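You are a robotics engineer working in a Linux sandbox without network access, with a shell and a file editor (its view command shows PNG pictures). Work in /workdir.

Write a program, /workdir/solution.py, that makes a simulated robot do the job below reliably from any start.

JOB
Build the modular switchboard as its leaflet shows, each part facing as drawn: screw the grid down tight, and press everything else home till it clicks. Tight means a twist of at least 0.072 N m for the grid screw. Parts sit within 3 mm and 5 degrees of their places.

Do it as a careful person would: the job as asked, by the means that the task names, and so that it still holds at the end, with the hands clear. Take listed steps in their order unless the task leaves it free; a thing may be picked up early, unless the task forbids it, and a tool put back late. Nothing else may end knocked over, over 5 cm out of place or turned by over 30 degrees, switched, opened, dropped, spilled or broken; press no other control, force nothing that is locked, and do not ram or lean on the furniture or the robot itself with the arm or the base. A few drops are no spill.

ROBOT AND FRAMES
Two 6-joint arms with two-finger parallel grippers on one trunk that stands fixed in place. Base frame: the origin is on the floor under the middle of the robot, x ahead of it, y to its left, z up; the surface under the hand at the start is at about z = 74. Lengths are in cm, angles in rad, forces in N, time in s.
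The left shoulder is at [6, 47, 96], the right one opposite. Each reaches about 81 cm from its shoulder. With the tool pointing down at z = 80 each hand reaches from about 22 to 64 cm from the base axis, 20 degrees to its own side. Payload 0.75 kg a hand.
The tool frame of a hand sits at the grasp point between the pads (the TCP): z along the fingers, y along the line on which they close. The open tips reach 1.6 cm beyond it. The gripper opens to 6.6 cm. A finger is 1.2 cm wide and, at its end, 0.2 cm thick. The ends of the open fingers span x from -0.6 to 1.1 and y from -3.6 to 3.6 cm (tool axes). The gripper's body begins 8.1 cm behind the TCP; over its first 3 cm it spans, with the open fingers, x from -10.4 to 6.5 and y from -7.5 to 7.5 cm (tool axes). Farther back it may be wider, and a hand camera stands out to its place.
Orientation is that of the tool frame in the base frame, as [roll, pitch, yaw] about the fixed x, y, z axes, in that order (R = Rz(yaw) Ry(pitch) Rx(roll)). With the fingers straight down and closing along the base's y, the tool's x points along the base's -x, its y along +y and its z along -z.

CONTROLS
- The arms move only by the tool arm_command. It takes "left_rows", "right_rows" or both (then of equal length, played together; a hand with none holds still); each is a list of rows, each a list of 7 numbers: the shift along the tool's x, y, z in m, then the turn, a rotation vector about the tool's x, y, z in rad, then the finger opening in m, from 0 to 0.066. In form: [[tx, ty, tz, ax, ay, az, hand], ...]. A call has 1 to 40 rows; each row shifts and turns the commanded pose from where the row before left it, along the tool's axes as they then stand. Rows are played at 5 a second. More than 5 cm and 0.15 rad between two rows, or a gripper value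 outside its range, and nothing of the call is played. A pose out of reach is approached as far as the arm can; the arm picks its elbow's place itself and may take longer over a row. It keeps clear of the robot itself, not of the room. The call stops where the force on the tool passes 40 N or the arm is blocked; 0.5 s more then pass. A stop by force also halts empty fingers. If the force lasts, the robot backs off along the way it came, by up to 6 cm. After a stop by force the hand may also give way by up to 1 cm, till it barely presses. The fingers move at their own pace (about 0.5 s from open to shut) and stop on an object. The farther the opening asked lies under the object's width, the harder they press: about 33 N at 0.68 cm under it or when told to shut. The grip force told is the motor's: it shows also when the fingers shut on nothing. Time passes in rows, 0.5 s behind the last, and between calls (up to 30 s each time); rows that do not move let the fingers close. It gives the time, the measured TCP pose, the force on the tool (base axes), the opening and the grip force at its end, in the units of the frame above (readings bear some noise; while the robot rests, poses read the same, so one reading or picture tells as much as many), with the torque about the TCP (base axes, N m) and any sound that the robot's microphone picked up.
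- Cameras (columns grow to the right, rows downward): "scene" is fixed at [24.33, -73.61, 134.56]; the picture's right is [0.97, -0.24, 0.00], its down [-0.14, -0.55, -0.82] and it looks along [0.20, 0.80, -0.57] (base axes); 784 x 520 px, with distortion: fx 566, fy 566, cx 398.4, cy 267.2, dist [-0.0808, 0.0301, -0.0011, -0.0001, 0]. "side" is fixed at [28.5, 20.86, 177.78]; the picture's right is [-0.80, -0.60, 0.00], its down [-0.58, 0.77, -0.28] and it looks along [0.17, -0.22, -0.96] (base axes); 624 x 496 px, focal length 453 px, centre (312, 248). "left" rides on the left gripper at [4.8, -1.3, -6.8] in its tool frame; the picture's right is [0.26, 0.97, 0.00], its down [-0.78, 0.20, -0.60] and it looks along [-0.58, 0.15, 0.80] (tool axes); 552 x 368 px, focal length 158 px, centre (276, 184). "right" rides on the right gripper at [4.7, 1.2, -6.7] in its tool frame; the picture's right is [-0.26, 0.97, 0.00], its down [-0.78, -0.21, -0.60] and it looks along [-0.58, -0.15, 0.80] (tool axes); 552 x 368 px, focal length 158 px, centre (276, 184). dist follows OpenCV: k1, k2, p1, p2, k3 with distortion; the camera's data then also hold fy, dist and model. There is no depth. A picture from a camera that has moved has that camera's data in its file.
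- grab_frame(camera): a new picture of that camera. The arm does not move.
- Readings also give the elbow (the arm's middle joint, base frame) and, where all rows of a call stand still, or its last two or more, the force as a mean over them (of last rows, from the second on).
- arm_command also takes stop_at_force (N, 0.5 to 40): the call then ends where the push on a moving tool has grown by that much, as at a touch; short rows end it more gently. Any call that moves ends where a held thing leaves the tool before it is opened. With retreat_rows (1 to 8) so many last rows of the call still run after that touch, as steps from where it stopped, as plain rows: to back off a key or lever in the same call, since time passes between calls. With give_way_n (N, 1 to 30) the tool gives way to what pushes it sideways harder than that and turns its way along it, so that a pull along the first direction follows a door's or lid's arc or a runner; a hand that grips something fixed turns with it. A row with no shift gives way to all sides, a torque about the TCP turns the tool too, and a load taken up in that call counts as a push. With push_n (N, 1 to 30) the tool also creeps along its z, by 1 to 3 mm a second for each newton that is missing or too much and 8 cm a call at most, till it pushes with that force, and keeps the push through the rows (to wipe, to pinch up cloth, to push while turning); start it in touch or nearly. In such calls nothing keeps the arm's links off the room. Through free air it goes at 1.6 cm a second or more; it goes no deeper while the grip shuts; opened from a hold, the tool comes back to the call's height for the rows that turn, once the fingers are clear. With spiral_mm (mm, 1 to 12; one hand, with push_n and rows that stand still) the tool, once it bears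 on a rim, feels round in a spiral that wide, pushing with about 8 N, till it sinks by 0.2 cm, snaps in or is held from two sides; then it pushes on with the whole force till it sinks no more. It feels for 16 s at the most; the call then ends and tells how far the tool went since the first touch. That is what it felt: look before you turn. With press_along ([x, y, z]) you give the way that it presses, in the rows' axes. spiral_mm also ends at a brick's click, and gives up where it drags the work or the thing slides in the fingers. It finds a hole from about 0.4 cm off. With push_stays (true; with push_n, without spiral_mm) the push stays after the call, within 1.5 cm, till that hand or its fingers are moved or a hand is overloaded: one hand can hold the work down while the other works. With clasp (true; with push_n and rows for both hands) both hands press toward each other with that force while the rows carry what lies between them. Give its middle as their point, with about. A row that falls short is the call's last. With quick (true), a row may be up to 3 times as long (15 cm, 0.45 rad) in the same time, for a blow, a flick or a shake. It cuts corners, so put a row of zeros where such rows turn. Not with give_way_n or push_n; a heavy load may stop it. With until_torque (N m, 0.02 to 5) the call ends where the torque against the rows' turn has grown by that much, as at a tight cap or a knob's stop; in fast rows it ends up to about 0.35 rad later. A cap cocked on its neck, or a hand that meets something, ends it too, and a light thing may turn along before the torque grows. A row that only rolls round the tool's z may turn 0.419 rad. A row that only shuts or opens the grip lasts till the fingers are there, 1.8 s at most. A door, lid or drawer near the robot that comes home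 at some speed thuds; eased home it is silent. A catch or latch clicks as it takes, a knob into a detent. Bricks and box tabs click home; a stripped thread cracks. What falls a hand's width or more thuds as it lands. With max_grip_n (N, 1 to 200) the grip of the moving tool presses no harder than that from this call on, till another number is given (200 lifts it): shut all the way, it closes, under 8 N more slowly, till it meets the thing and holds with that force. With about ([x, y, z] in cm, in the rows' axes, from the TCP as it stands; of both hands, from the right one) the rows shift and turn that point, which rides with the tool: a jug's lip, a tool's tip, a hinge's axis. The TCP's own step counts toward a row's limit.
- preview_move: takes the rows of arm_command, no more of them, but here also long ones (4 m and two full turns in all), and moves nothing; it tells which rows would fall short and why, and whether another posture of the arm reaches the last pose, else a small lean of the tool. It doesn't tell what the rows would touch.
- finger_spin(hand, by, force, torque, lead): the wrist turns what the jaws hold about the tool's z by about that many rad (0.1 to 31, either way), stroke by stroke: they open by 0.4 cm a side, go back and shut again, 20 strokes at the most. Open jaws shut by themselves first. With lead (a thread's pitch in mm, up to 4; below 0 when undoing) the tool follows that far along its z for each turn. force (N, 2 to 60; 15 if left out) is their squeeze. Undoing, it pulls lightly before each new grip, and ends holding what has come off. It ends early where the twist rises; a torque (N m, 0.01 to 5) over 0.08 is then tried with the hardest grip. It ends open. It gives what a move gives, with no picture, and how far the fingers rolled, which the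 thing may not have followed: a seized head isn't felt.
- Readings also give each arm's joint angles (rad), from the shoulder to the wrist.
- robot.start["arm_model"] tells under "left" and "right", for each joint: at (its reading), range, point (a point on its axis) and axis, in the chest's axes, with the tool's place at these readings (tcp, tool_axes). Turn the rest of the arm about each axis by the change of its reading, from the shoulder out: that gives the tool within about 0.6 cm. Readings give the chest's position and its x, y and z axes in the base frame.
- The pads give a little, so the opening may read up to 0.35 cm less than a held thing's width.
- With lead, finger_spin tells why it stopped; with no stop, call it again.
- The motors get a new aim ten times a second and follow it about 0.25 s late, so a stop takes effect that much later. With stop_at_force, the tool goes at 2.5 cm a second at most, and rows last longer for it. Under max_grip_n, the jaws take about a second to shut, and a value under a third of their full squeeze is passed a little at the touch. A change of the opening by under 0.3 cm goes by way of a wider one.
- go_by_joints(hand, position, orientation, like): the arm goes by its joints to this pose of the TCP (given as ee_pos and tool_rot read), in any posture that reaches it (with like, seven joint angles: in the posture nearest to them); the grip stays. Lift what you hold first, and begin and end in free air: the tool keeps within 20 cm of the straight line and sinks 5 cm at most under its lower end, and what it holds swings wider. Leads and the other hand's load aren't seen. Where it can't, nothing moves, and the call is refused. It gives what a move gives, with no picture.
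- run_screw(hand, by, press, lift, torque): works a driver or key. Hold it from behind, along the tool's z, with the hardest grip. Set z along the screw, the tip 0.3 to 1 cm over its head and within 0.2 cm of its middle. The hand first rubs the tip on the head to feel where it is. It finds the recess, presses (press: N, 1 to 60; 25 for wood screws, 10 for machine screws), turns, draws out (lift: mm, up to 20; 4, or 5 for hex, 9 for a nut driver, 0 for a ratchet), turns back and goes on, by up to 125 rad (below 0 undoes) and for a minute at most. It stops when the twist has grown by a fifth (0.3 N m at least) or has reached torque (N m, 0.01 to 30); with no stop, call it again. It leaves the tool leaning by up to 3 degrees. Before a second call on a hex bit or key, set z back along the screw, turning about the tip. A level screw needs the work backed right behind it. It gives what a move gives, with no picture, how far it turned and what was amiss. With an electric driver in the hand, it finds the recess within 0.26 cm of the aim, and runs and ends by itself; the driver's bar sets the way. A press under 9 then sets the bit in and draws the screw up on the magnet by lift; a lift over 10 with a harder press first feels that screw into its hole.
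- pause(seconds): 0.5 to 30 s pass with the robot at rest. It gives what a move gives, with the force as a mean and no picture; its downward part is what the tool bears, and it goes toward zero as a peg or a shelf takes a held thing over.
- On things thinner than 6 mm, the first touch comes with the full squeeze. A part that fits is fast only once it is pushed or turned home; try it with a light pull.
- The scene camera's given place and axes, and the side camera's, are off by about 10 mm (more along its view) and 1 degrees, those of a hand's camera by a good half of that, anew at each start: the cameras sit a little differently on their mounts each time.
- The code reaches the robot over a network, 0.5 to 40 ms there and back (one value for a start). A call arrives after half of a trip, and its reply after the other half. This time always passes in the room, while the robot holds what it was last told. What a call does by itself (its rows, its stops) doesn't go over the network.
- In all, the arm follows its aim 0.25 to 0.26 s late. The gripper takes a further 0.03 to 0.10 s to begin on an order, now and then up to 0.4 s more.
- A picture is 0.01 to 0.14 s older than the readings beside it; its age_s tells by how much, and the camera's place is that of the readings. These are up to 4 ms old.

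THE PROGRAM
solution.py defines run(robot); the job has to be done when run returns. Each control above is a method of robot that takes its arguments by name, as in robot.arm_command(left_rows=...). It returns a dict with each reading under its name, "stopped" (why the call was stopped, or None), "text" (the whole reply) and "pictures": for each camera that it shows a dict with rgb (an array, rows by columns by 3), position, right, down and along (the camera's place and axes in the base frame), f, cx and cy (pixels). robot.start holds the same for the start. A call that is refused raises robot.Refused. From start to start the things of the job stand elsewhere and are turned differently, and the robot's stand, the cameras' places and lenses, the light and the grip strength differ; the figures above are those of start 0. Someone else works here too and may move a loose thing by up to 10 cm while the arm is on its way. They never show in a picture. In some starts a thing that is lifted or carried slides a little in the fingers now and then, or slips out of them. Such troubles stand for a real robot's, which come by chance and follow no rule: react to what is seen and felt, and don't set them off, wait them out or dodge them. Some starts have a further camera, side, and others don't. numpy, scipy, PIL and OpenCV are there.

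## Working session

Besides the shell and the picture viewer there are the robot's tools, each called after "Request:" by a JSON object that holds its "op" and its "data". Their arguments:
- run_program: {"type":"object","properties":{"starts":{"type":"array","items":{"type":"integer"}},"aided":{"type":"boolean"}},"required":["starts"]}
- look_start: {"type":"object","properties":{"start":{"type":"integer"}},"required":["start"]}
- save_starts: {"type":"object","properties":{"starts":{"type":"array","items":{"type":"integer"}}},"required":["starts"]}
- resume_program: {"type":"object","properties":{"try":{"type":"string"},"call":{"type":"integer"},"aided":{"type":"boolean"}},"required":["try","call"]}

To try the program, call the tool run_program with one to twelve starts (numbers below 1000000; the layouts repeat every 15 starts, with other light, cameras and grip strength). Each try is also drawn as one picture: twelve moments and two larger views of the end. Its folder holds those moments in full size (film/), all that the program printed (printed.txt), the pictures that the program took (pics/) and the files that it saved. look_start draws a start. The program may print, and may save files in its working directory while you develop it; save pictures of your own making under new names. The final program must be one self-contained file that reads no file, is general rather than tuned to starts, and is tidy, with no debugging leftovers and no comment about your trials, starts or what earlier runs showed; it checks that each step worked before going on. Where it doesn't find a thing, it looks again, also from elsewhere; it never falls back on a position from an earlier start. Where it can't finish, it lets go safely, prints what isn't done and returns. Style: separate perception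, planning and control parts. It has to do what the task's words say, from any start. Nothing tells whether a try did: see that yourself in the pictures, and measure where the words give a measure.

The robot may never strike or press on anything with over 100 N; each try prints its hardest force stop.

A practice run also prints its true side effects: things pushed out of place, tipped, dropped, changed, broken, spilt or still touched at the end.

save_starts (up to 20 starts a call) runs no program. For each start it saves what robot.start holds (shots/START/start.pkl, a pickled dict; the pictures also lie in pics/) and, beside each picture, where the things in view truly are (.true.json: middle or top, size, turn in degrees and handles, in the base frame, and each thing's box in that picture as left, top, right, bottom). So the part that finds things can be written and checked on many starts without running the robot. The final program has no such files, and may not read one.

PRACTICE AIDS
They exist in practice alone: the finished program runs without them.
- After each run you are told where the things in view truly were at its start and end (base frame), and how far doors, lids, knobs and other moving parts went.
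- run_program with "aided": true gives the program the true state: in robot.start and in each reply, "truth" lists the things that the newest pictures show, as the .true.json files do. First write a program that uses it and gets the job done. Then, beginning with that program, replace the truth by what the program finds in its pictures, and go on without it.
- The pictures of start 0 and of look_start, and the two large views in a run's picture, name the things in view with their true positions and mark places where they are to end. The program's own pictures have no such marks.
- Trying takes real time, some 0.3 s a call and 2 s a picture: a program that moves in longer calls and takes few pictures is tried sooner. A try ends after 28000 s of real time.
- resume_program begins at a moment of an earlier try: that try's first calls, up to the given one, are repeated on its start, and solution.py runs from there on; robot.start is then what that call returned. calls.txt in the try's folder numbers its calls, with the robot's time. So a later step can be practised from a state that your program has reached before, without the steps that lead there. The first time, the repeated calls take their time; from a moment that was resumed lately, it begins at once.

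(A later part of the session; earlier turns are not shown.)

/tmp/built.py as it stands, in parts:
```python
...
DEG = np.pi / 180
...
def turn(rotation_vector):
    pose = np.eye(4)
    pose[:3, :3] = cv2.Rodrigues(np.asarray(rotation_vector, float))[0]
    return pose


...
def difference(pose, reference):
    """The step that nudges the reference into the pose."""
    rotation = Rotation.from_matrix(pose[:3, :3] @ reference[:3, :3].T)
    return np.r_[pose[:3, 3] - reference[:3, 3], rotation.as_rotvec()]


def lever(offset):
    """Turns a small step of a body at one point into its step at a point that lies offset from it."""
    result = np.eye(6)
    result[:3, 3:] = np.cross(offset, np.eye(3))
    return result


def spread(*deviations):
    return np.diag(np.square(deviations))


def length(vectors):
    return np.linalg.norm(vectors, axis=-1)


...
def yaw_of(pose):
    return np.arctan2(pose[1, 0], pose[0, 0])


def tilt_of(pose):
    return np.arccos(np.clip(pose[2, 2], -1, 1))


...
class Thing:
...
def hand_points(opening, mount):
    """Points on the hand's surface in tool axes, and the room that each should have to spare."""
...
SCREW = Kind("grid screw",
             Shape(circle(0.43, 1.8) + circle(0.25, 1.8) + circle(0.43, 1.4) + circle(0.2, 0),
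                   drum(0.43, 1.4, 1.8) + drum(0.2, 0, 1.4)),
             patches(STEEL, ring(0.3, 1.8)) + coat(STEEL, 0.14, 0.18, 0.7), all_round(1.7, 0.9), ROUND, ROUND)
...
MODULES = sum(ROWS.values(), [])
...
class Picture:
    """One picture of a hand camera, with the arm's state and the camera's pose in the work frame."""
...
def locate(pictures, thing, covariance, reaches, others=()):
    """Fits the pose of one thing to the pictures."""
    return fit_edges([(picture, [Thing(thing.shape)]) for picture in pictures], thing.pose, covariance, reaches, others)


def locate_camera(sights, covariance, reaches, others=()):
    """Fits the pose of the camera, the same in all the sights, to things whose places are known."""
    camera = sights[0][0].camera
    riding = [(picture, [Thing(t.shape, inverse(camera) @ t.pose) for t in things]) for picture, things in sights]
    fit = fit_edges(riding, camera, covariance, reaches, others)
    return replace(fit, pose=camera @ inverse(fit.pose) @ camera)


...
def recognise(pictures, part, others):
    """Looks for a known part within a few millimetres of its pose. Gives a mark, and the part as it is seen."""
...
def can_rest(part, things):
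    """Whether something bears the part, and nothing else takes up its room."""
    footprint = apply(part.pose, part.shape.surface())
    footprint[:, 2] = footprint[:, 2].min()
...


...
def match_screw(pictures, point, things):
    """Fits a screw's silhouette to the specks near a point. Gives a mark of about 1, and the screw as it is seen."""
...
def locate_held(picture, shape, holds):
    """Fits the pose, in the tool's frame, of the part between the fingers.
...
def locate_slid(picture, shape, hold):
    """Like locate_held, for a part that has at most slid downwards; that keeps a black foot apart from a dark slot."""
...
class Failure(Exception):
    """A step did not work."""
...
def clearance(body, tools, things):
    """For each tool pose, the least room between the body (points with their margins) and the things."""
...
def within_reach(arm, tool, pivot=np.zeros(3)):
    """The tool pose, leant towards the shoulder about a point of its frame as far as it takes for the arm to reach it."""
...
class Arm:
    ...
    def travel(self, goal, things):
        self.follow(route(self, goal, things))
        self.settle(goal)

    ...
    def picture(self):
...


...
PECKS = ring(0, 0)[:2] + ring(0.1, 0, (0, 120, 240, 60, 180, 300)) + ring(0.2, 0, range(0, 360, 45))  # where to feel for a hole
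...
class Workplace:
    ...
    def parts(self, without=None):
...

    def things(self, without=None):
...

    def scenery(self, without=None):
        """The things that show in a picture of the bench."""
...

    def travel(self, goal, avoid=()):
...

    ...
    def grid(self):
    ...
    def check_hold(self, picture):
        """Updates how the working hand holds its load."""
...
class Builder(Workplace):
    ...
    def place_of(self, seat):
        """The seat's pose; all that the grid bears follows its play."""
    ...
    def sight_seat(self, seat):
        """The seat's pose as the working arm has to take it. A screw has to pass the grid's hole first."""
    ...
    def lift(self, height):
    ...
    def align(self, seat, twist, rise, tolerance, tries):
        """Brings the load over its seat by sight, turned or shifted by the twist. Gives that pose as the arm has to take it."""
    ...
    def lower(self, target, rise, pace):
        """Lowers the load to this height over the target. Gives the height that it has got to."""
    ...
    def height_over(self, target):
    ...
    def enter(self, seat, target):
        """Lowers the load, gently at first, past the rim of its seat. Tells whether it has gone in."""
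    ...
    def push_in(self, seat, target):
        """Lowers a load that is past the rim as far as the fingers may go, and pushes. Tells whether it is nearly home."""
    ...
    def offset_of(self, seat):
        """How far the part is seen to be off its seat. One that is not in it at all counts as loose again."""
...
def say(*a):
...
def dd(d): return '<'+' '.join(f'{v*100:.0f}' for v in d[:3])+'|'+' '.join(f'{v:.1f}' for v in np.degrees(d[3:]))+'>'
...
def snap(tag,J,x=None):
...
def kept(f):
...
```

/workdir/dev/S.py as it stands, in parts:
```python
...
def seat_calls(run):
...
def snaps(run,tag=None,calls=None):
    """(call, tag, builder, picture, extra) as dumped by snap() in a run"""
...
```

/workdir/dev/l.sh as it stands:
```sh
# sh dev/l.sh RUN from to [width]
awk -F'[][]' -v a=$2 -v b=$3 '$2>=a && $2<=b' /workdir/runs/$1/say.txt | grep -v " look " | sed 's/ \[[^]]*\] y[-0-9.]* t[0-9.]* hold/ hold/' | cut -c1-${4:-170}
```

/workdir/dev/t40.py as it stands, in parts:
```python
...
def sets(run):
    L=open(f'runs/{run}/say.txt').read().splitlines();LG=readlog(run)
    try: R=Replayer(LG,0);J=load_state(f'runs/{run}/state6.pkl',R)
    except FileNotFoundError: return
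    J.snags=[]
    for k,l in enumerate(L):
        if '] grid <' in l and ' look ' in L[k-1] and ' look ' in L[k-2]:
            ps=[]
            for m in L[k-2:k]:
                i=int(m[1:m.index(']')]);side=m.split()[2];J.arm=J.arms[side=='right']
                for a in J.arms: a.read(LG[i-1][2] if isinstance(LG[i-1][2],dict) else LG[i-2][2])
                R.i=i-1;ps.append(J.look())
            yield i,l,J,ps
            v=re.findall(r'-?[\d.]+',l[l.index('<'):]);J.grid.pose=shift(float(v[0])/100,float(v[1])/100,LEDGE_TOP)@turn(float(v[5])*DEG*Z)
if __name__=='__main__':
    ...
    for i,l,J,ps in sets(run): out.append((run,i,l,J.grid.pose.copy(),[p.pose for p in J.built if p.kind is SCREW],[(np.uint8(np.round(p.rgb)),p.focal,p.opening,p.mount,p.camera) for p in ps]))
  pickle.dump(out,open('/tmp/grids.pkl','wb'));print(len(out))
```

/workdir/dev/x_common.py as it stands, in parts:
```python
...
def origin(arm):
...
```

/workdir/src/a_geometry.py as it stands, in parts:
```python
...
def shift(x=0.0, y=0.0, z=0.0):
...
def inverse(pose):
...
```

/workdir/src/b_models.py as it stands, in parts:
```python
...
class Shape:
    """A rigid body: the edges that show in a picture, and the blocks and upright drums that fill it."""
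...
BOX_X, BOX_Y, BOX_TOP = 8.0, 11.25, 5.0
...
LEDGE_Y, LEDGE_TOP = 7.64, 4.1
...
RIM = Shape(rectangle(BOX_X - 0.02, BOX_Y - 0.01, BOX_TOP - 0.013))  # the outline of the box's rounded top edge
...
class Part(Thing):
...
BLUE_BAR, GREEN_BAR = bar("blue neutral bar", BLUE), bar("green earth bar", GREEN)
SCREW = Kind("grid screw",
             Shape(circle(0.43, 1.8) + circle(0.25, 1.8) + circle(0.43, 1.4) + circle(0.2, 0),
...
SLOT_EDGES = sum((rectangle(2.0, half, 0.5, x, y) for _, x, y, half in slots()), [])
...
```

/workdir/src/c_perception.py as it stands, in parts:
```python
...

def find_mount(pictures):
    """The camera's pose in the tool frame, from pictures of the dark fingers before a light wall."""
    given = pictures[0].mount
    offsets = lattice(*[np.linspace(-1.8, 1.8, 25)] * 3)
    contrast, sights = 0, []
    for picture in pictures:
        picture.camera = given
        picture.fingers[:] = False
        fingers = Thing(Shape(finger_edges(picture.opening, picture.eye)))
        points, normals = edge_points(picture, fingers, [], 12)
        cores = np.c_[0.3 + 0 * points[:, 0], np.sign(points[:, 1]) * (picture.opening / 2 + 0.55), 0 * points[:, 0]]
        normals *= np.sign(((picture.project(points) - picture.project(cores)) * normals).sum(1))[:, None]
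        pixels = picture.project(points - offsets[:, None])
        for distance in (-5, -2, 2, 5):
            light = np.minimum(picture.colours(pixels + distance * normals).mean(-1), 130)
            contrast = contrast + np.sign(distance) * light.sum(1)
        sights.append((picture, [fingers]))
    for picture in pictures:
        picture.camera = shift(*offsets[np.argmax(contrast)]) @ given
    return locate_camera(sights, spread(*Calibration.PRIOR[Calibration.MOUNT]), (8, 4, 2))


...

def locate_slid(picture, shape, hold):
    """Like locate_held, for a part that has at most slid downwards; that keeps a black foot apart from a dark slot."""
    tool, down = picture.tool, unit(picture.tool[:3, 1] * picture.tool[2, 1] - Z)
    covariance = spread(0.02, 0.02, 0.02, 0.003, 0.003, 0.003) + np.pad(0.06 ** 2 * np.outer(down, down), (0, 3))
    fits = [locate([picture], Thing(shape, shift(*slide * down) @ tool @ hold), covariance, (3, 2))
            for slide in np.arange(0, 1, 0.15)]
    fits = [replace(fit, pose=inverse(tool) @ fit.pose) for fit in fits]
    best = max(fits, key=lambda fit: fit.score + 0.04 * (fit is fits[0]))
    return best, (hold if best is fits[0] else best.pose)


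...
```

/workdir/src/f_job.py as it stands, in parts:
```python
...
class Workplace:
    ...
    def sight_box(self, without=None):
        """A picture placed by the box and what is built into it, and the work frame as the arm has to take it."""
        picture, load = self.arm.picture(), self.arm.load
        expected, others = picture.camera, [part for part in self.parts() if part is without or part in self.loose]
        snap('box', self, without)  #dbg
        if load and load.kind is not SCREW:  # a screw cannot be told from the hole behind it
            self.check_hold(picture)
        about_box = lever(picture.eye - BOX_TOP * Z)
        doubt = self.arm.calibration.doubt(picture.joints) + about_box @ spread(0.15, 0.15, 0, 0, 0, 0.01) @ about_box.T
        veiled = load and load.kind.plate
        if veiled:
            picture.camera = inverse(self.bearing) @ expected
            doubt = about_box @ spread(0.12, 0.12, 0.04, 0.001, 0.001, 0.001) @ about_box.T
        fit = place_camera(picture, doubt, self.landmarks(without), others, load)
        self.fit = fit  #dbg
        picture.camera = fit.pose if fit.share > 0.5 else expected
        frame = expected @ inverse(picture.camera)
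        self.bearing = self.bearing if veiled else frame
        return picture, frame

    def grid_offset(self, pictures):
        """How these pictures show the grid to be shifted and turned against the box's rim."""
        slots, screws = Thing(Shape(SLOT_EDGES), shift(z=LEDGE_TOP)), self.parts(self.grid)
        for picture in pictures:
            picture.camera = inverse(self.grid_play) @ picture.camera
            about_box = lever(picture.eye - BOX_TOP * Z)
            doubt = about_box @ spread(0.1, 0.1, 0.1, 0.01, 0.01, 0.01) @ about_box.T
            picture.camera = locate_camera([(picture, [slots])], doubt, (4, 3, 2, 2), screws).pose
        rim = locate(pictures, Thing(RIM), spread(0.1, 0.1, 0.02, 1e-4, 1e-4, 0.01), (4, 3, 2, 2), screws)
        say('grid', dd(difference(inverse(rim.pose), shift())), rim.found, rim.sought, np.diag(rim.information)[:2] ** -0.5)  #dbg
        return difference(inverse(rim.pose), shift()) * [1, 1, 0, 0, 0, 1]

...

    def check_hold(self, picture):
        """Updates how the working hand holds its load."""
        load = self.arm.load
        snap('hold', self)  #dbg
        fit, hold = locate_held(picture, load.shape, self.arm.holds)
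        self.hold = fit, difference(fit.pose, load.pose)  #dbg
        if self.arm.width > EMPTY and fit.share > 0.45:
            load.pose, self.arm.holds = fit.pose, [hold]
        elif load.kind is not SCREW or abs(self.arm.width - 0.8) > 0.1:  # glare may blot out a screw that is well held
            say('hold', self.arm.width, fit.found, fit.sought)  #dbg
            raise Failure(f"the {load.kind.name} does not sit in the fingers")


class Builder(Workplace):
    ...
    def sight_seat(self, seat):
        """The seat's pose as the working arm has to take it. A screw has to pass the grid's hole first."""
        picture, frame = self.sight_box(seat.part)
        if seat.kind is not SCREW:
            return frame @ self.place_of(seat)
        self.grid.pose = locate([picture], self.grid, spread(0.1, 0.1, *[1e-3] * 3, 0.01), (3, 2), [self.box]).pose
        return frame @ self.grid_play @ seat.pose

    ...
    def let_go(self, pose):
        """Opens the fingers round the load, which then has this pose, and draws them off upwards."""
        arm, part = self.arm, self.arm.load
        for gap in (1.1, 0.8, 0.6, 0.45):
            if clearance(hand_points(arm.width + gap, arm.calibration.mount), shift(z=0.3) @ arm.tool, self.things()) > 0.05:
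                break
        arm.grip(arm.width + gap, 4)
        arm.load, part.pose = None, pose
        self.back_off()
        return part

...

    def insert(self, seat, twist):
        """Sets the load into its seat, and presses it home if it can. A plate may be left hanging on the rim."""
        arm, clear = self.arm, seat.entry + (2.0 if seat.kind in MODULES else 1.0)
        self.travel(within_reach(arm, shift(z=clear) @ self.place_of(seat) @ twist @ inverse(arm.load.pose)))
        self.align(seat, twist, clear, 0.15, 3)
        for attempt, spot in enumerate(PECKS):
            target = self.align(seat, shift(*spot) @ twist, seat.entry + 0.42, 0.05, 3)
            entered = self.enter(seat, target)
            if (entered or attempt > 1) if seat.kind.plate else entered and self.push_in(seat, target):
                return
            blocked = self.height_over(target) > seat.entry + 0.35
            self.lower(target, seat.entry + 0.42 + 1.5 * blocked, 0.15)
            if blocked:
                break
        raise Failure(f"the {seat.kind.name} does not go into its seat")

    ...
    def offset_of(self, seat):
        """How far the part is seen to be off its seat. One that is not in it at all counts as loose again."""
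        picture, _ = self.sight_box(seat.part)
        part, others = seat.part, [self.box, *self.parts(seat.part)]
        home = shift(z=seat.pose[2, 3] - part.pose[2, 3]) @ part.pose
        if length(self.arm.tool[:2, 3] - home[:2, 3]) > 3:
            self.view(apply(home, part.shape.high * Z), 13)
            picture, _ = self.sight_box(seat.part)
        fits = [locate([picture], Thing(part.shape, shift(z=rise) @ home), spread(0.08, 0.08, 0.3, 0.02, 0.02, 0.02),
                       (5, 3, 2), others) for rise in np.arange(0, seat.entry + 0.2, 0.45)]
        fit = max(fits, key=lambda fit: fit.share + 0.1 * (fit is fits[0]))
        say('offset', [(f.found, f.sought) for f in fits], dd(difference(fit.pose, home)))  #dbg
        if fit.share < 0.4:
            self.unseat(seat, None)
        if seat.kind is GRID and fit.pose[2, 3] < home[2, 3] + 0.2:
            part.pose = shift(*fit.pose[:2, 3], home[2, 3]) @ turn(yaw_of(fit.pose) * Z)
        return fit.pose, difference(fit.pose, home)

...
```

View /workdir/v/a.png

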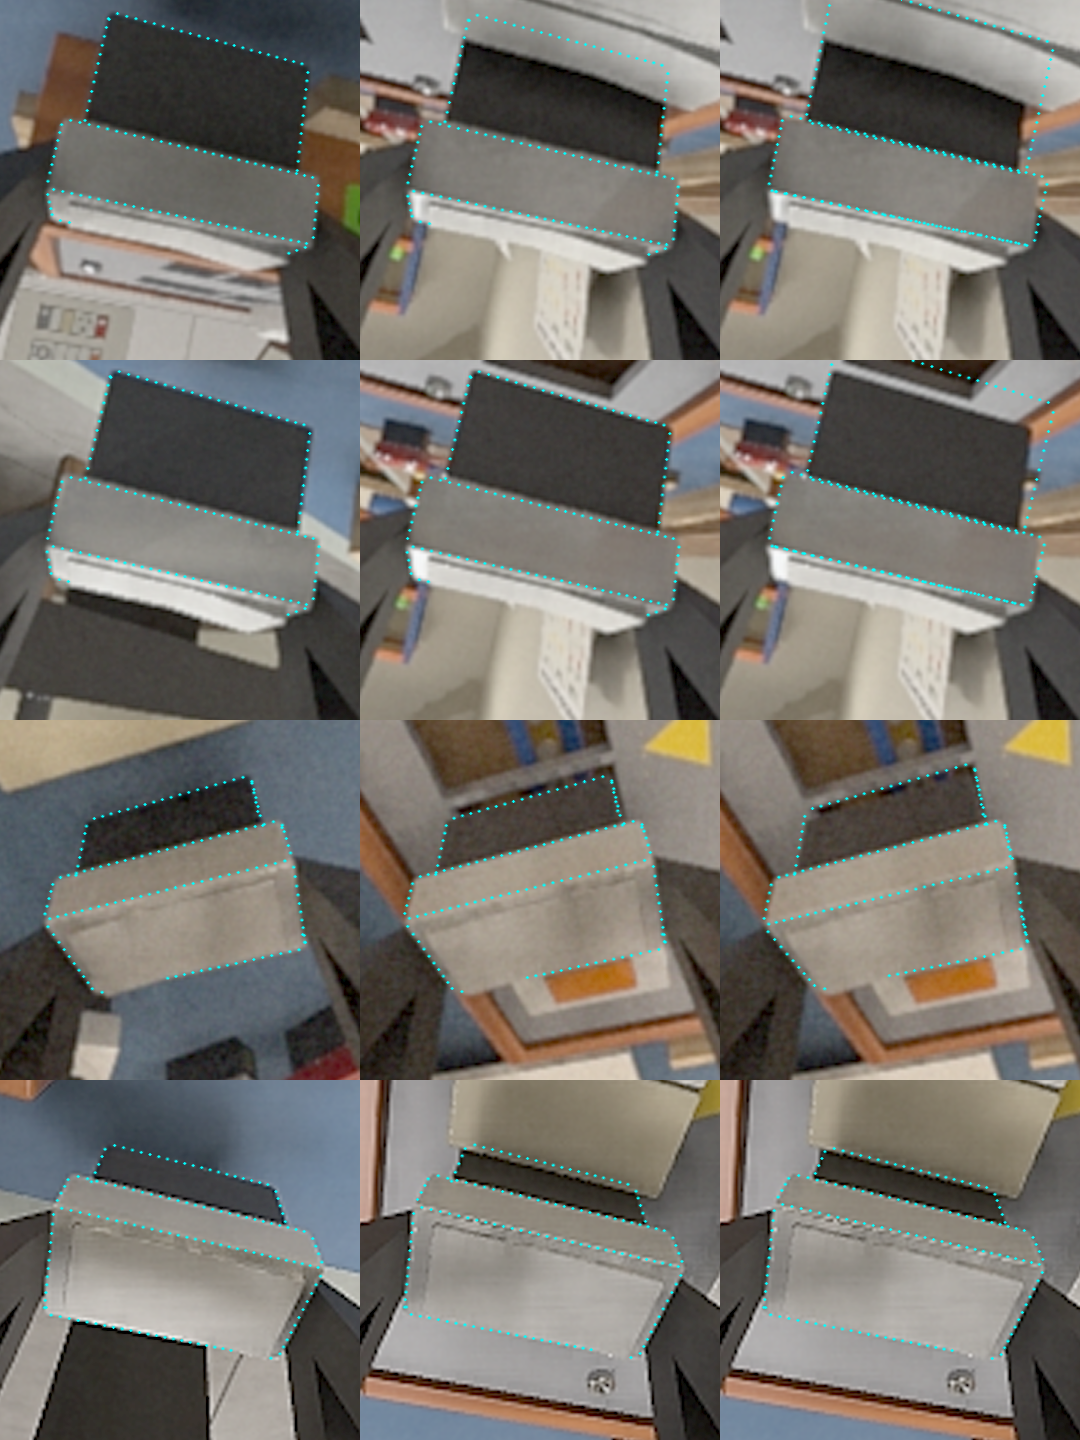

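```bash
cd /workdir && cat > /tmp/a.py <<'E'
from dev.ed import sub
# B
sub('c','''def locate_slid(picture, shape, hold):''','''def locate_slid(picture, shape, hold, others):''')
sub('c','''    fits = [locate([picture], Thing(shape, shift(*slide * down) @ tool @ hold), covariance, (3, 2))
''','''    fits = [locate([picture], Thing(shape, shift(*slide * down) @ tool @ hold), covariance, (3, 2), others)
''')
sub('f','''        if load and load.kind is not SCREW:  # a screw cannot be told from the hole behind it
            self.check_hold(picture)
''','''        if load and load.kind is not SCREW:  # a screw cannot be told from the hole behind it
            self.check_hold(picture, swung=load.kind not in MODULES)
''')
sub('f','''    def check_hold(self, picture):
        """Updates how the working hand holds its load."""
        load = self.arm.load
        snap('hold', self)  #dbg
        fit, hold = locate_held(picture, load.shape, self.arm.holds)
''','''    def check_hold(self, picture, swung=True):
        """Updates how the working hand holds its load, which may be expected not to have swung in the fingers."""
        load = self.arm.load
        snap('hold', self)  #dbg
        if not swung:
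            fit, hold = locate_slid(picture, load.shape, self.arm.holds[0], self.built)
        if swung or fit.share < 0.55:
            fit, hold = locate_held(picture, load.shape, self.arm.holds)
''')
sub('f','''    def insert(self, seat, twist):
...
    def bring(self, seat):''','''    def feel_in(self, seat, twist, spots):
        """Tries the load at these spots round its seat. Tells whether it is in; a plate may be left hanging on the rim."""
        for attempt, spot in enumerate(spots):
            target = self.align(seat, shift(*spot) @ twist, seat.entry + 0.42, 0.05, 3)
            entered = self.enter(seat, target)
            if (entered or attempt > 1) if seat.kind.plate else entered and self.push_in(seat, target):
                return True
            blocked = self.height_over(target) > seat.entry + 0.35
            self.lower(target, seat.entry + 0.42 + 1.5 * blocked, 0.15)
            if blocked:
                raise Failure(f"something keeps the {seat.kind.name} from its seat")
        return False

    def insert(self, seat, twist):
        """Sets the load into its seat, and presses it home if it can.

        A module that does not go in may have swung, and is looked at again where it was taken.
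        """
        arm, module, taken = self.arm, seat.kind in MODULES, self.arm.tool
        clear = seat.entry + (2.0 if module else 1.0)
        for count, spots in enumerate([PECKS[:2], PECKS[1:5], PECKS[:1] + PECKS[5:8], PECKS[8:]] if module else [PECKS]):
            if count:
                self.lift(2)
                self.travel(taken)
                self.check_hold(arm.picture())
                say('held again', self.hold[0].found, self.hold[0].sought, dd(self.hold[1]))  #dbg
            self.travel(within_reach(arm, shift(z=clear) @ self.place_of(seat) @ twist @ inverse(arm.load.pose)))
            self.align(seat, twist, clear, 0.15, 3)
            if self.feel_in(seat, twist, spots):
                return
        raise Failure(f"the {seat.kind.name} does not go into its seat")

    def bring(self, seat):''')
# E
sub('f','''            if clearance(hand_points(arm.width + gap, arm.calibration.mount), shift(z=0.3) @ arm.tool, self.things()) > 0.05:
                break
''','''            room = clearance(hand_points(arm.width + gap, arm.calibration.mount), shift(z=0.3) @ arm.tool, self.things())
            if room > (0.35 if gap > 1 else 0.05):
                break
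''')
E
python3 - < /tmp/a.py; grep -h "swung" runs/067*/say.txt | awk '{print}' | sort | uniq | awk -F'|' '{split($2,a," "); if (a[2]>1.5||a[2]<-1.5||a[1]>1.5||a[1]<-1.5) print}' | head -30; grep -h "swung" runs/067*/say.txt | wc -l; sh dev/l.sh 067_start75 255 302 200; grep -n "^def ring" -A4 src/a_geometry.py
```

```text
[1422] swung <16 -0 -10|0.3 2.1 0.3>
25
[257] confirm green earth bar 1.14 <-9 -1 -0|0.1 -0.0 0.0> 0.0
[261] confirm green earth bar 1.08 <2 -2 2|0.2 -0.0 -0.2> 0.0
[263] at <-9 0 -5|-0.0 0.1 0.1> [-7.8 -5.8 1.8]
[266] held 90 100 <-3 1 -0|-0.1 0.0 -0.2> w 1.7
[267] ! w 0.0 stopped in row 8 (right hand): the held thing left the tool
[267] FAILURE the arm was stopped on its way
[288] identify green earth bar [12.77 -17.88 0.07] y94.5 t0.1 [(1.02, '[12.75 -17.93 0.14] y94.3 t0.2'), (1.01, '[12.75 -17.92 0.11] y-85.7 t0.2')]
[288] found green earth bar [12.75 -17.93 0.14] y94.3 t0.2 0.0
[288] PLAN green earth bar [12.75 -17.93 0.14] y94.3 t0.2 right 5.64 True tool [10.52 -18.09 2.11] y4.2 t18.2 [-3. -2.23 2.74] y90.0 t18.0
[291] confirm green earth bar 1.14 <-5 5 -0|0.1 0.1 0.1> 0.0
[294] confirm green earth bar 1.03 <4 3 3|0.2 -0.1 -0.0> 0.0
[296] at <-4 9 -2|0.2 0.0 0.0> [-10.4 -6.1 1.6]
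[299] held 92 100 <1 -1 3|-0.1 0.5 0.2> w 1.7
[300] ! w 0.0 stopped in row 14 (right hand): the held thing left the tool
[300] FAILURE the arm was stopped on its way
```

```bash
cd /workdir && cat > /tmp/a.py <<'E'
from dev.S import *
import dev.S as S,re;S._SAY[0]=''
for run in sys.argv[1:]:
    L=[(int(l[1:l.index(']')]),l[l.index(']')+2:].strip()) for l in open(f'runs/{run}/say.txt') if l[0]=='[']
    helds={i for i,l in L if l.startswith('held')}
    aligns={i for i,l in L if l.startswith('align')};sw={i for i,l in L if l.startswith('swung')}
    hold=None;D=[];M=[]
    for i,t,J,p,x in snaps(run,'hold',helds|aligns|sw):
        a=J.arm
        if a.load.kind not in MODULES: continue
        if i in helds:
            hold=locate_held(p,a.load.shape,a.holds)[0].pose;continue
        h0=hold
        fs,hold=locate_slid(p,a.load.shape,hold,J.built)
        ff=locate_held(p,a.load.shape,[h0])[0]
        d=difference(ff.pose,fs.pose);M.append(fs.share)
        if hold is not h0: print(run,i,'SLID',dd(difference(hold,h0)),i in sw)
        if abs(d[4])>2.5*DEG and ff.score-fs.score>0.06 or fs.share<.65: print(run[-2:],i,a.load.kind.name[:9],i in sw,dd(d),f'{ff.score:.2f} {fs.score:.2f} share {ff.share:.2f} {fs.share:.2f}')
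    print(run,len(M),np.percentile(M,[0,5,50]))
E
(python3 - 067_start75 067_start77 067_start78 067_start79 067_start82 < /tmp/a.py > /tmp/o1 2>&1 &  python3 - 067_start83 067_start85 067_start86 067_start87 067_start88 067_start89 < /tmp/a.py > /tmp/o2 2>&1; wait); cat /tmp/o1 /tmp/o2 | cut -c1-200; grep -H "swung" runs/06[0-6]*/say.txt | awk -F'|' '{split($2,a," "); if (a[2]>2.5||a[2]<-2.5) print}' | head
```

```text
75 1465 white roc False <25 -2 -9|0.5 5.0 0.1> 0.68 0.60 share 0.94 0.94
75 1475 white roc False <96 1 -59|0.1 18.9 0.3> 0.63 0.51 share 0.91 0.69
75 1480 white roc False <84 1 -53|0.2 14.9 0.4> 0.63 0.52 share 0.92 0.69
75 1492 white roc False <36 -1 -18|0.3 6.4 0.3> 0.59 0.51 share 0.88 0.73
75 1497 white roc False <99 2 -62|0.0 19.6 0.3> 0.62 0.50 share 0.90 0.69
75 1557 white roc False <32 -1 -15|0.4 6.1 0.3> 0.63 0.57 share 0.87 0.90
75 1605 white roc False <29 0 -13|0.2 5.7 0.4> 0.67 0.60 share 0.93 0.99
067_start75 1916 SLID <10 0 42|-0.0 -0.0 0.0> False
75 1916 grey bell False <12 3 -7|-0.6 3.0 0.2> 0.51 0.43 share 0.97 0.73
067_start75 62 [0.68 0.69 0.92]
067_start77 86 [0.78 0.82 0.92]
067_start78 46 [0.68 0.76 0.88]
067_start79 51 [0.76 0.77 0.86]
067_start82 40 [0.81 0.86 0.94]
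83 1471 amber ind False <26 -5 -13|0.3 3.9 -1.0> 0.51 0.45 share 0.83 0.78
067_start83 115 [0.65 0.73 0.83]
85 1371 white roc False <13 0 -4|-0.0 2.4 -0.1> 0.50 0.41 share 0.86 0.61
067_start85 96 [0.61 0.72 0.86]
067_start86 49 [0.8  0.86 0.95]
87 1357 red power False <10 0 6|-0.2 2.6 -0.1> 0.61 0.54 share 0.92 0.80
067_start87 1489 SLID <10 0 25|-0.0 0.0 0.0> False
067_start87 46 [0.69 0.78 0.91]
067_start88 10 [0.87 0.88 0.95]
067_start89 46 [0.72 0.8  0.91]
```

```bash
cd /workdir && cat > /tmp/a.py <<'E'
from dev.ed import sub
sub('f','self.check_hold(picture, swung=load.kind not in MODULES)','self.check_hold(picture, over_slot=load.kind in MODULES)')
sub('f','''    def check_hold(self, picture, swung=True):
...
        self.hold = fit, difference''','''    def check_hold(self, picture, over_slot=False):
        """Updates how the working hand holds its load. Over a slot, only a plain swing in the fingers is believed."""
        load = self.arm.load
        snap('hold', self)  #dbg
        fit, hold = locate_held(picture, load.shape, self.arm.holds)
        if over_slot:
            slid = locate_slid(picture, load.shape, self.arm.holds[0], self.built)
            fit, hold = slid if slid[0].score > fit.score - 0.15 else (fit, hold)
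        self.hold = fit, difference''')
sub('f','''            self.check_hold(arm.picture())
            say('swung',''','''            self.check_hold(arm.picture(), over_slot=True)
            say('swung',''')
sub('f','''                self.travel(taken)
''','''                self.travel(within_reach(arm, shift(z=0.5) @ taken))
''')
E
python3 - < /tmp/a.py; grep -n "SLOT_EDGES\|^RIM" -A3 src/b_models.py | head -30; cat > /tmp/a.py <<'E'
from dev.S import *
import dev.S as S,re;S._SAY[0]=''
G=pickle.load(open('/tmp/grids.pkl','rb'))
for run,i,l,pose,screws,ps in G:
    P=[]
    for rgb,f,w,m,c in ps:
        p=Picture(dict(rgb=rgb,f=f,cx=276,cy=184),None,w,m,c);p.rgb=np.float32(rgb);P.append(p)
    sc=[Part(SCREW,s) for s in screws];slots=Thing(Shape(SLOT_EDGES),shift(z=LEDGE_TOP));o=''
    play=shift(pose[0,3])@turn(yaw_of(pose)*Z)
    for p in P:
        cam=inverse(play)@p.camera;ab=lever(p.eye-BOX_TOP*Z);doubt=ab@spread(.1,.1,.1,.01,.01,.01)@ab.T;F=[]
        for y in(-.15,0,.15):
            p.camera=shift(y=y)@cam;F.append(locate_camera([(p,[slots])],doubt,(3,2,2),sc))
        p.camera=max(F,key=lambda f:f.score).pose;o+=' '+'/'.join(f'{f.score:.2f}' for f in F)
    rim=locate(P,Thing(RIM),spread(.1,.1,.02,1e-4,1e-4,.01),(4,3,2,2),sc);d=difference(inverse(rim.pose),shift())
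    v=re.findall(r'-?[\d.]+',l[l.index('<'):])
    if abs(d[1]*100-float(v[1]))>3 or abs(d[0]*100-float(v[0]))>2 or abs(d[1])>.14: print(run,i,l[l.index('<'):l.index('>')+1],dd(d),o)
E
python3 - < /tmp/a.py
```

```text
139:RIM = Shape(rectangle(BOX_X - 0.02, BOX_Y - 0.01, BOX_TOP - 0.013))  # the outline of the box's rounded top edge
140-
141-BENCH = Shape(
142-    [((MAT_X[0], MAT_Y[0], 0), (MAT_X[0], MAT_Y[1], 0)), ((MAT_X[1], MAT_Y[0], 0), (MAT_X[1], -10, 0)),
--
350:SLOT_EDGES = sum((rectangle(2.0, half, 0.5, x, y) for _, x, y, half in slots()), [])
351-GRID = Kind("module grid", Shape(
352:    rectangle(7.01, 10.28, 0.5) + both(lambda s: circle(0.24, 0.5, 0, s * SCREW_Y)) + SLOT_EDGES,
353-    block(1.35, 10.26, 0, 0.5) + both(lambda s: span((s * 5.35, s * 7), (-10.26, 10.26), (0, 0.5))
354-                                      + span((-7, 7), (s * 6.615, s * 10.26), (0, 0.5)))
355-    + sum((block(2.1, 0.135, 0, 0.5, x, y + half + 0.135) for _, x, y, half in slots() if y < 5), [])),
067_start77 645 <2 -19 -1|-0.0 0.0 -0.0> <3 6 -1|0.0 0.0 0.0>  0.77/0.77/0.57 0.77/0.77/0.52
067_start77 676 <1 -17 -1|-0.0 0.0 0.0> <1 7 -1|0.0 0.0 0.0>  0.77/0.77/0.57 0.78/0.78/0.53
067_start77 707 <-10 -17 -1|-0.0 0.0 -0.0> <-9 8 -1|0.0 0.0 0.0>  0.77/0.77/0.57 0.78/0.78/0.53
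067_start77 738 <-0 -17 -1|-0.0 0.0 -0.1> <0 7 -1|0.0 0.0 -0.1>  0.77/0.77/0.57 0.77/0.77/0.53
067_start77 769 <-8 -17 -1|-0.0 0.0 -0.0> <-7 8 -1|0.0 0.0 -0.0>  0.77/0.77/0.57 0.77/0.77/0.51
067_start77 1026 <-7 -18 -2|-0.0 0.0 -0.0> <-7 8 -1|0.0 0.0 -0.0>  0.78/0.78/0.57 0.77/0.77/0.52
067_start83 656 <-9 -18 -1|-0.0 0.0 -0.1> <-9 9 -1|-0.0 0.0 -0.1>  0.80/0.80/0.62 0.79/0.79/0.54
067_start83 687 <-4 -16 -0|-0.0 -0.0 -0.1> <-4 6 -0|0.0 -0.0 -0.2>  0.78/0.78/0.58 0.78/0.78/0.56
067_start83 718 <-1 -19 -1|-0.0 -0.0 -0.2> <-2 5 -0|0.0 -0.0 -0.3>  0.55/0.78/0.58 0.79/0.79/0.55
067_start83 749 <0 -21 -0|-0.0 -0.0 -0.3> <-1 4 0|0.0 0.0 -0.3>  0.63/0.78/0.77 0.79/0.79/0.55
067_start83 780 <1 -22 -0|-0.0 -0.0 -0.3> <-1 2 0|0.0 0.0 -0.3>  0.62/0.79/0.78 0.79/0.79/0.55
067_start83 811 <2 -23 -0|-0.0 -0.0 -0.3> <-1 1 0|0.0 0.0 -0.3>  0.60/0.78/0.78 0.78/0.78/0.78
067_start83 1431 <1 -26 -0|-0.0 0.0 -0.4> <1 1 -0|-0.0 0.0 -0.4>  0.61/0.80/0.80 0.79/0.79/0.79
```

```bash
cd /workdir && cat > /tmp/a.py <<'E'
from dev.ed import sub
sub('c','''def find_mount(pictures):''','''def locate_grid(picture, grid, covariance, others):
    """The pose of the grid in the box. One edge of a divider looks like the other, so all of its play is tried."""
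    guesses = [Thing(grid.shape, shift(y=y - grid.pose[1, 3]) @ grid.pose) for y in (-0.15, 0, 0.15)]
    return max((locate([picture], guess, covariance, (3, 2, 2), others) for guess in guesses), key=lambda fit: fit.score).pose


def find_mount(pictures):''')
sub('f','''        slots, screws = Thing(Shape(SLOT_EDGES), shift(z=LEDGE_TOP)), self.parts(self.grid)
...
        rim = locate(pictures''','''        slots, screws = Thing(Shape(SLOT_EDGES), self.grid.pose), self.parts(self.grid)
        for picture in pictures:
            seen = locate_grid(picture, slots, spread(0.1, 0.1, 0.1, 0.01, 0.01, 0.01), screws)
            picture.camera = shift(z=LEDGE_TOP) @ inverse(seen) @ picture.camera
        rim = locate(pictures''')
sub('f','''        self.grid.pose = locate([picture], self.grid, spread(0.1, 0.1, *[1e-3] * 3, 0.01), (3, 2), [self.box]).pose
''','''        self.grid.pose = locate_grid(picture, self.grid, spread(0.1, 0.1, *[1e-3] * 3, 0.01), [self.box])
''')
sub('f','''            part.pose = shift(*fit.pose[:2, 3], home[2, 3]) @ turn(yaw_of(fit.pose) * Z)
''','''            seen = locate_grid(picture, Thing(part.shape, fit.pose), spread(0.1, 0.1, 0.1, 0.01, 0.01, 0.01), others)
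            part.pose = shift(*seen[:2, 3], home[2, 3]) @ turn(yaw_of(seen) * Z)
''')
E
python3 - < /tmp/a.py; cat > /tmp/a.py <<'E'
from dev.S import *
import dev.S as S,re;S._SAY[0]=''
for run in sys.argv[1:]:
    L=[(int(l[1:l.index(']')]),l[l.index(']')+2:].strip()) for l in open(f'runs/{run}/say.txt') if l[0]=='[']
    sc=seat_calls(run)
    if 6 not in sc: continue
    off=[(i,l) for i,l in L if l.startswith('offset') and sc[3]<i<=sc[4]][-1]
    al={i for i,l in L if l.startswith(('align','gauge')) and sc[4]<i<sc[6]}
    first=[l for i,l in L if l.startswith('grid <')][0]
    o=run+' '+off[1][off[1].index('<'):];gp=None
    for i,t,J,p,x in snaps(run,'box',al|{off[0]}):
        if i==off[0]:
            seat=J.seats[2];J.view=lambda *a,**k:setattr(J.arm.robot,'i',J.arm.robot.i-1)
            J.offset_of(seat)
        else:
            old=J.grid.pose;J.grid.pose=gp;J.sight_seat(next(s for s in J.seats if s.kind is SCREW and s.part is None))
        gp=J.grid.pose;o+=f' ({gp[0,3]*100:.0f} {gp[1,3]*100:.0f})'
    print(o,first[:30])
E
(python3 - 067_start75 067_start77 067_start78 067_start79 067_start82 < /tmp/a.py > /tmp/o1 2>&1 &  python3 - 067_start83 067_start85 067_start86 067_start87 067_start88 067_start89 < /tmp/a.py > /tmp/o2 2>&1; wait); cat /tmp/o1 /tmp/o2 | cut -c1-300
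```

```text
067_start75 <6 13 6|-0.2 0.2 -0.1> (6 13) (6 13) (6 11) (7 9) (7 8) (7 8) (8 6) (7 6) (8 5) (8 5) (-1 4) grid <8 7 -1|-0.0 0.0 0.1> 105
067_start77 <8 -9 4|0.1 0.3 0.0> (8 -9) (7 -9) (6 -9) (5 -9) (5 -9) (5 -9) (6 -9) (6 -9) (7 -9) (6 -8) (7 -8) grid <-3 -10 -1|-0.0 0.0 0.0> 
067_start78 <7 3 7|-0.1 0.4 -0.0> (8 3) (4 1) (4 -3) (2 -3) (3 -5) (3 -4) (2 -4) (2 -4) (2 -4) (2 -4) (2 -4) grid <-9 -9 -2|-0.0 0.0 0.0> 7
067_start79 <3 13 5|-0.2 0.1 -0.0> (3 13) (3 13) (3 13) (3 12) (3 12) (2 12) (2 12) (2 12) (2 12) (2 11) (2 11) grid <-9 -8 0|-0.0 -0.0 0.0> 6
067_start82 <4 2 5|-0.2 0.2 -0.0> (4 2) (3 -0) (3 -1) (3 -1) (3 -1) (3 -1) (3 5) (2 5) (2 4) (2 5) (2 7) grid <3 4 -0|-0.0 0.0 -0.2> 97
067_start83 <2 -2 5|-0.0 0.1 0.0> (2 -3) (2 -4) (3 -5) (3 -7) (3 -7) (3 -8) (3 -7) (2 -8) (2 -8) (1 -8) (1 -8) grid <-9 -18 -1|-0.0 0.0 -0.1>
067_start85 <-7 7 5|-0.2 0.2 -0.1> (-7 8) (-7 7) (-7 6) (-6 6) (-6 7) (-6 7) (-7 8) (-7 8) (-7 8) (-7 8) (-7 7) grid <-3 -5 -1|-0.0 0.0 -0.2> 
067_start86 <3 -2 3|0.1 0.1 0.1> (3 -2) (3 0) (3 0) (3 -0) (3 -1) (3 -1) (3 1) (5 2) (5 2) (6 3) (6 6) grid <-4 -10 1|-0.0 0.0 0.1> 1
067_start87 <-5 5 4|0.1 0.2 0.0> (-5 5) (-5 6) (-6 6) (-5 5) (-5 5) (-5 6) (-3 7) (-3 7) (-3 7) (-3 8) (-3 8) grid <-6 -8 -1|-0.0 0.0 0.3> 9
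067_start88 <7 -3 5|-0.2 0.1 0.0> (8 -3) (7 -6) (7 -7) (6 -7) (6 -8) (6 -8) (6 -7) (6 -7) (6 -7) (3 -6) (2 -4) (1 -4) (1 -3) (1 -1) grid <-9 -5 1|-0.0 0.0 0.1> 94
067_start89 <1 -2 5|-0.1 -0.0 0.0> (1 -2) (1 -3) (1 -3) (0 -3) (0 -4) (0 -4) (0 -4) (0 -3) (2 -4) (2 -3) (2 -2) grid <-2 -6 -1|-0.0 0.0 -0.4> 
```

```bash
cd /workdir && cat > /tmp/a.py <<'E'
from dev.S import *
import dev.S as S,re;S._SAY[0]=''
fs=[]
for f in sorted(glob.glob('runs/0[56]*/say.txt')):
    for l in open(f):
        if 'identify grid screw' in l:
            g=f.replace('say.txt',f"id{l[1:l.index(']')]}.pkl")
            if glob.glob(g): fs.append(g)
for g in fs[int(sys.argv[1])::2]:
    try: lead,P,J,T=kept(g)
    except Exception as e: print(g,'ERR',str(e)[:40]);continue
    things=J.scenery();o=origin(J.arms[1])
    T=[np.array(t['centre'])-o for t in T or [] if t['name']=='grid screw']
    m,s=recognise(P,lead,things);k,ly=match_screw(P,lead.middle,things)
    if m<.45 and k<.7: continue
    d=min([length((t-lead.middle)[:2]) for t in T],default=99)
    m2,s2=recognise(P,ly,things) if ly else (0,None)
    print(g[5:-4],f'd {d:.1f} rec {m:.2f}',s and f'{s.middle} t{np.degrees(tilt_of(s.pose)):.0f} {can_rest(s,things)}',f'| match {k:.2f}',ly and f'{ly.middle} t{np.degrees(tilt_of(ly.pose)):.0f} {can_rest(ly,things)}',f'rec2 {m2:.2f}')
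E
(python3 - 0 < /tmp/a.py > /tmp/o1 2>&1 &  python3 - 1 < /tmp/a.py > /tmp/o2 2>&1; wait); cat /tmp/o1 /tmp/o2 | sort | cut -c1-200
```

```text
064_start62/id1022 d 14.4 rec 0.86 [  0.41 -30.65   3.49] t107 False | match 0.63 [  0.5  -30.2    3.26] t160 False rec2 0.62
064_start62/id1198 d 20.7 rec 0.56 [13.76  6.52  2.15] t147 False | match 0.65 [13.6   6.9   1.44] t100 False rec2 0.12
064_start62/id562 d 14.3 rec 0.51 [  0.38 -31.12   3.65] t131 False | match 0.66 [  0.4  -31.8    2.79] t150 False rec2 0.52
064_start62/id634 d 51.8 rec 0.00 None | match 0.78 [-14.6   40.8   -1.45] t70 False rec2 0.00
064_start62/id785 d 14.3 rec 0.59 [  0.36 -31.02   3.54] t129 False | match 0.63 [  0.4  -30.2    3.09] t50 False rec2 0.45
064_start66/id1063 d 0.0 rec 0.62 [ 15.78 -28.75   1.39] t0 True | match 0.63 [ 14.97 -28.26   0.71] t80 False rec2 0.34
064_start66/id1162 d 9.0 rec 0.70 [  6.02 -17.48   3.58] t94 False | match 0.64 [  6.   -17.1    3.05] t130 False rec2 0.34
064_start66/id478 d 2.2 rec 0.53 [ 0.13 -9.69  4.55] t0 False | match 0.00 None rec2 0.00
064_start66/id533 d 0.1 rec 0.64 [ 15.82 -28.79   1.35] t0 True | match 0.63 [ 14.98 -28.38   0.68] t80 False rec2 0.12
064_start66/id647 d 9.3 rec 0.48 [ -4.54 -15.87   3.45] t142 False | match 0.00 None rec2 0.00
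064_start66/id671 d 0.1 rec 0.65 [ 15.77 -28.76   1.38] t0 True | match 0.62 [ 14.98 -28.28   0.7 ] t80 False rec2 0.30
064_start66/id725 d 14.1 rec 0.46 [  1.57 -29.65   3.95] t132 False | match 0.61 [  1.9  -30.3    3.15] t160 False rec2 0.31
064_start66/id934 d 0.1 rec 0.57 [ 15.8  -28.66   1.39] t0 True | match 0.62 [ 14.98 -28.35   0.8 ] t70 False rec2 0.55
064_start66/id988 d 25.0 rec 0.52 [ 3.69 15.19  3.  ] t158 False | match 0.76 [ 3.6  16.4   2.17] t70 False rec2 0.33
064_start67/id1019 d 16.1 rec 0.37 [  6.15 -28.46   4.13] t21 True | match 0.71 [  5.9  -29.3    3.73] t140 False rec2 0.52
064_start67/id1128 d 13.9 rec 0.54 [ -3.77 -32.82   3.81] t147 False | match 0.69 [ -3.4 -33.2   3.9] t81 True rec2 0.44
064_start67/id1195 d 30.9 rec 0.45 [ 9.76 20.2   3.3 ] t131 True | match 0.72 [ 9.5  20.7   2.79] t81 True rec2 0.54
064_start67/id1204 d 30.5 rec 0.21 [ 6.53 20.8   3.72] t92 False | match 0.76 [ 6.5  20.8   3.64] t170 True rec2 0.57
064_start67/id667 d 51.2 rec 0.76 [-14.81  40.02  -0.72] t135 False | match 0.66 [-14.7   40.8   -1.65] t150 False rec2 0.00
064_start67/id760 d 31.4 rec 0.54 [10.43 20.81  2.41] t140 False | match 0.72 [ 9.9  20.8   1.83] t10 False rec2 0.35
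064_start67/id810 d 23.9 rec 0.52 [-10.98 -42.46  -0.45] t121 True | match 0.58 [-10.4  -42.4   -0.45] t100 True rec2 0.32
064_start70/id1136 d 25.9 rec 0.34 [ 6.44 33.82  2.54] t38 False | match 0.79 [ 6.7  33.5   1.94] t50 False rec2 0.30
064_start70/id1197 d 8.6 rec 0.55 [ 3.76 16.16  2.49] t71 False | match 0.84 [ 3.9  15.7   2.17] t20 False rec2 0.41
064_start70/id529 d 0.3 rec 0.71 [-0.04  8.4   4.54] t0 False | match 0.00 None rec2 0.00
064_start70/id538 d 8.2 rec 0.39 [ 3.66 15.49  3.18] t156 False | match 0.77 [ 4.   15.5   2.37] t50 False rec2 0.49
064_start70/id571 d 8.6 rec 0.50 [ 3.49 16.12  2.44] t65 False | match 0.00 None rec2 0.00
064_start70/id589 d 8.6 rec 0.53 [ 3.47 16.11  2.64] t112 False | match 0.59 [ 3.67 16.17  2.17] t50 False rec2 0.60
064_start70/id695 d 0.1 rec 0.75 [-0.15  8.77  4.54] t92 False | match 0.00 None rec2 0.00
064_start70/id813 d 14.7 rec 0.42 [ 6.36 21.09  2.53] t59 False | match 0.72 [ 6.5  20.8   3.25] t160 True rec2 0.33
064_start70/id982 d 0.0 rec 0.62 [-0.1   8.14  4.59] t111 False | match 0.00 None rec2 0.00
064_start71/id1021 d 15.9 rec 0.00 None | match 0.74 [ 9.   20.7   0.75] t60 True rec2 0.07
064_start71/id1209 d 22.4 rec 0.61 [18.34 21.28  1.06] t152 True | match 0.70 [18.   22.    0.95] t100 False rec2 0.39
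064_start71/id1260 d 14.4 rec 0.28 [13.67  8.02  0.66] t61 False | match 0.74 [13.2   8.3   1.45] t140 True rec2 0.41
064_start71/id1299 d 23.0 rec 0.50 [-15.81 -25.8   -1.19] t123 True | match 0.59 [-15.5  -26.6   -0.45] t100 True rec2 0.72
064_start71/id601 d 0.8 rec 0.67 [0.02 8.9  4.53] t0 False | match 0.00 None rec2 0.00
064_start71/id637 d 14.3 rec 0.34 [ 6.05 20.95  2.46] t42 False | match 0.76 [ 6.4 21.1  2.4] t60 False rec2 0.40
064_start71/id661 d 14.1 rec 0.69 [13.81  8.72  1.82] t168 False | match 0.67 [13.67  8.47  0.95] t90 False rec2 0.27
064_start71/id673 d 22.0 rec 0.24 [17.34 20.68  0.97] t43 True | match 0.72 [17.2  21.2   1.85] t100 False rec2 0.25
064_start71/id682 d 18.9 rec 0.10 [12.59 22.31  1.08] t123 True | match 0.70 [13.1  21.1   1.95] t70 False rec2 0.33
064_start71/id694 d 8.2 rec 0.46 [ 3.68 15.92  2.54] t17 False | match 0.00 None rec2 0.00
064_start71/id859 d 15.2 rec 0.29 [ 9.23 19.71  3.35] t121 False | match 0.73 [10.  21.   2.6] t60 False rec2 0.59
064_start71/id871 d 21.9 rec 0.00 None | match 0.73 [17.4  21.3   1.65] t70 False rec2 0.42
064_start71/id883 d 27.6 rec 0.41 [12.85 33.11  3.24] t119 True | match 0.74 [13.1  32.8   2.84] t80 True rec2 0.51
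064_start71/id962 d 30.4 rec 0.37 [17.17 33.47  3.27] t47 False | match 0.80 [16.9  33.    2.66] t70 False rec2 0.31
064_start72/id1195 d 0.4 rec 0.50 [ 0.16 -9.38  7.91] t177 False | match 0.32 [-0.06 -9.7   7.1 ] t140 False rec2 0.51
064_start72/id1387 d 25.2 rec 0.54 [ 10.84 -31.1    3.35] t76 False | match 0.00 None rec2 0.00
067_start81/id1004 d 17.7 rec 0.00 None | match 0.86 [17.4  -6.5   0.25] t30 False rec2 0.12
067_start81/id1065 d 6.3 rec 0.57 [ -1.94 -15.19   1.8 ] t81 False | match 0.00 None rec2 0.00
067_start81/id1139 d 31.5 rec 0.52 [10.64 20.96  2.79] t121 False | match 0.77 [10.1  21.2   2.45] t70 False rec2 0.44
067_start81/id1281 d 10.2 rec 0.59 [ -1.47 -19.09   1.73] t61 False | match 0.00 None rec2 0.00
067_start81/id1338 d 30.6 rec 0.25 [ 6.12 21.35  2.96] t52 True | match 0.73 [ 6.5  20.9   2.25] t20 False rec2 0.38
067_start81/id504 d 22.2 rec 0.49 [13.24  8.31  0.33] t87 False | match 0.00 None rec2 0.00
067_start81/id542 d 0.1 rec 0.77 [ 15.79 -28.73   1.39] t0 True | match 0.59 [ 15.77 -27.92   0.9 ] t100 False rec2 0.00
067_start81/id577 d 31.3 rec 0.51 [10.1  20.66  3.28] t117 True | match 0.82 [10.1  21.2   2.55] t80 True rec2 0.52
067_start81/id630 d 32.0 rec 0.47 [10.62 21.52  2.44] t83 False | match 0.00 None rec2 0.00
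067_start81/id639 d 32.9 rec 0.10 [12.59 21.18  1.17] t49 True | match 0.79 [12.9  21.2   1.95] t70 False rec2 0.21
067_start81/id794 d 12.3 rec 0.08 [ 13.37 -16.26   1.2 ] t170 True | match 0.78 [ 13.9  -17.5    1.65] t90 False rec2 0.21
067_start81/id893 d 0.1 rec 0.69 [ 15.79 -28.69   1.41] t0 True | match 0.62 [ 15.78 -27.95   0.89] t90 False rec2 0.07
067_start81/id929 d 9.5 rec 0.66 [ -1.87 -18.95   2.11] t71 False | match 0.00 None rec2 0.00
067_start88/id550 d 0.1 rec 0.80 [-10.87   8.94   0.35] t79 True | match 0.77 [-10.7    9.     0.46] t100 True rec2 0.72
067_start88/id601 d 0.1 rec 0.75 [-4.37 25.37  0.37] t80 True | match 0.92 [-4.3  25.4   0.36] t81 True rec2 0.69
```

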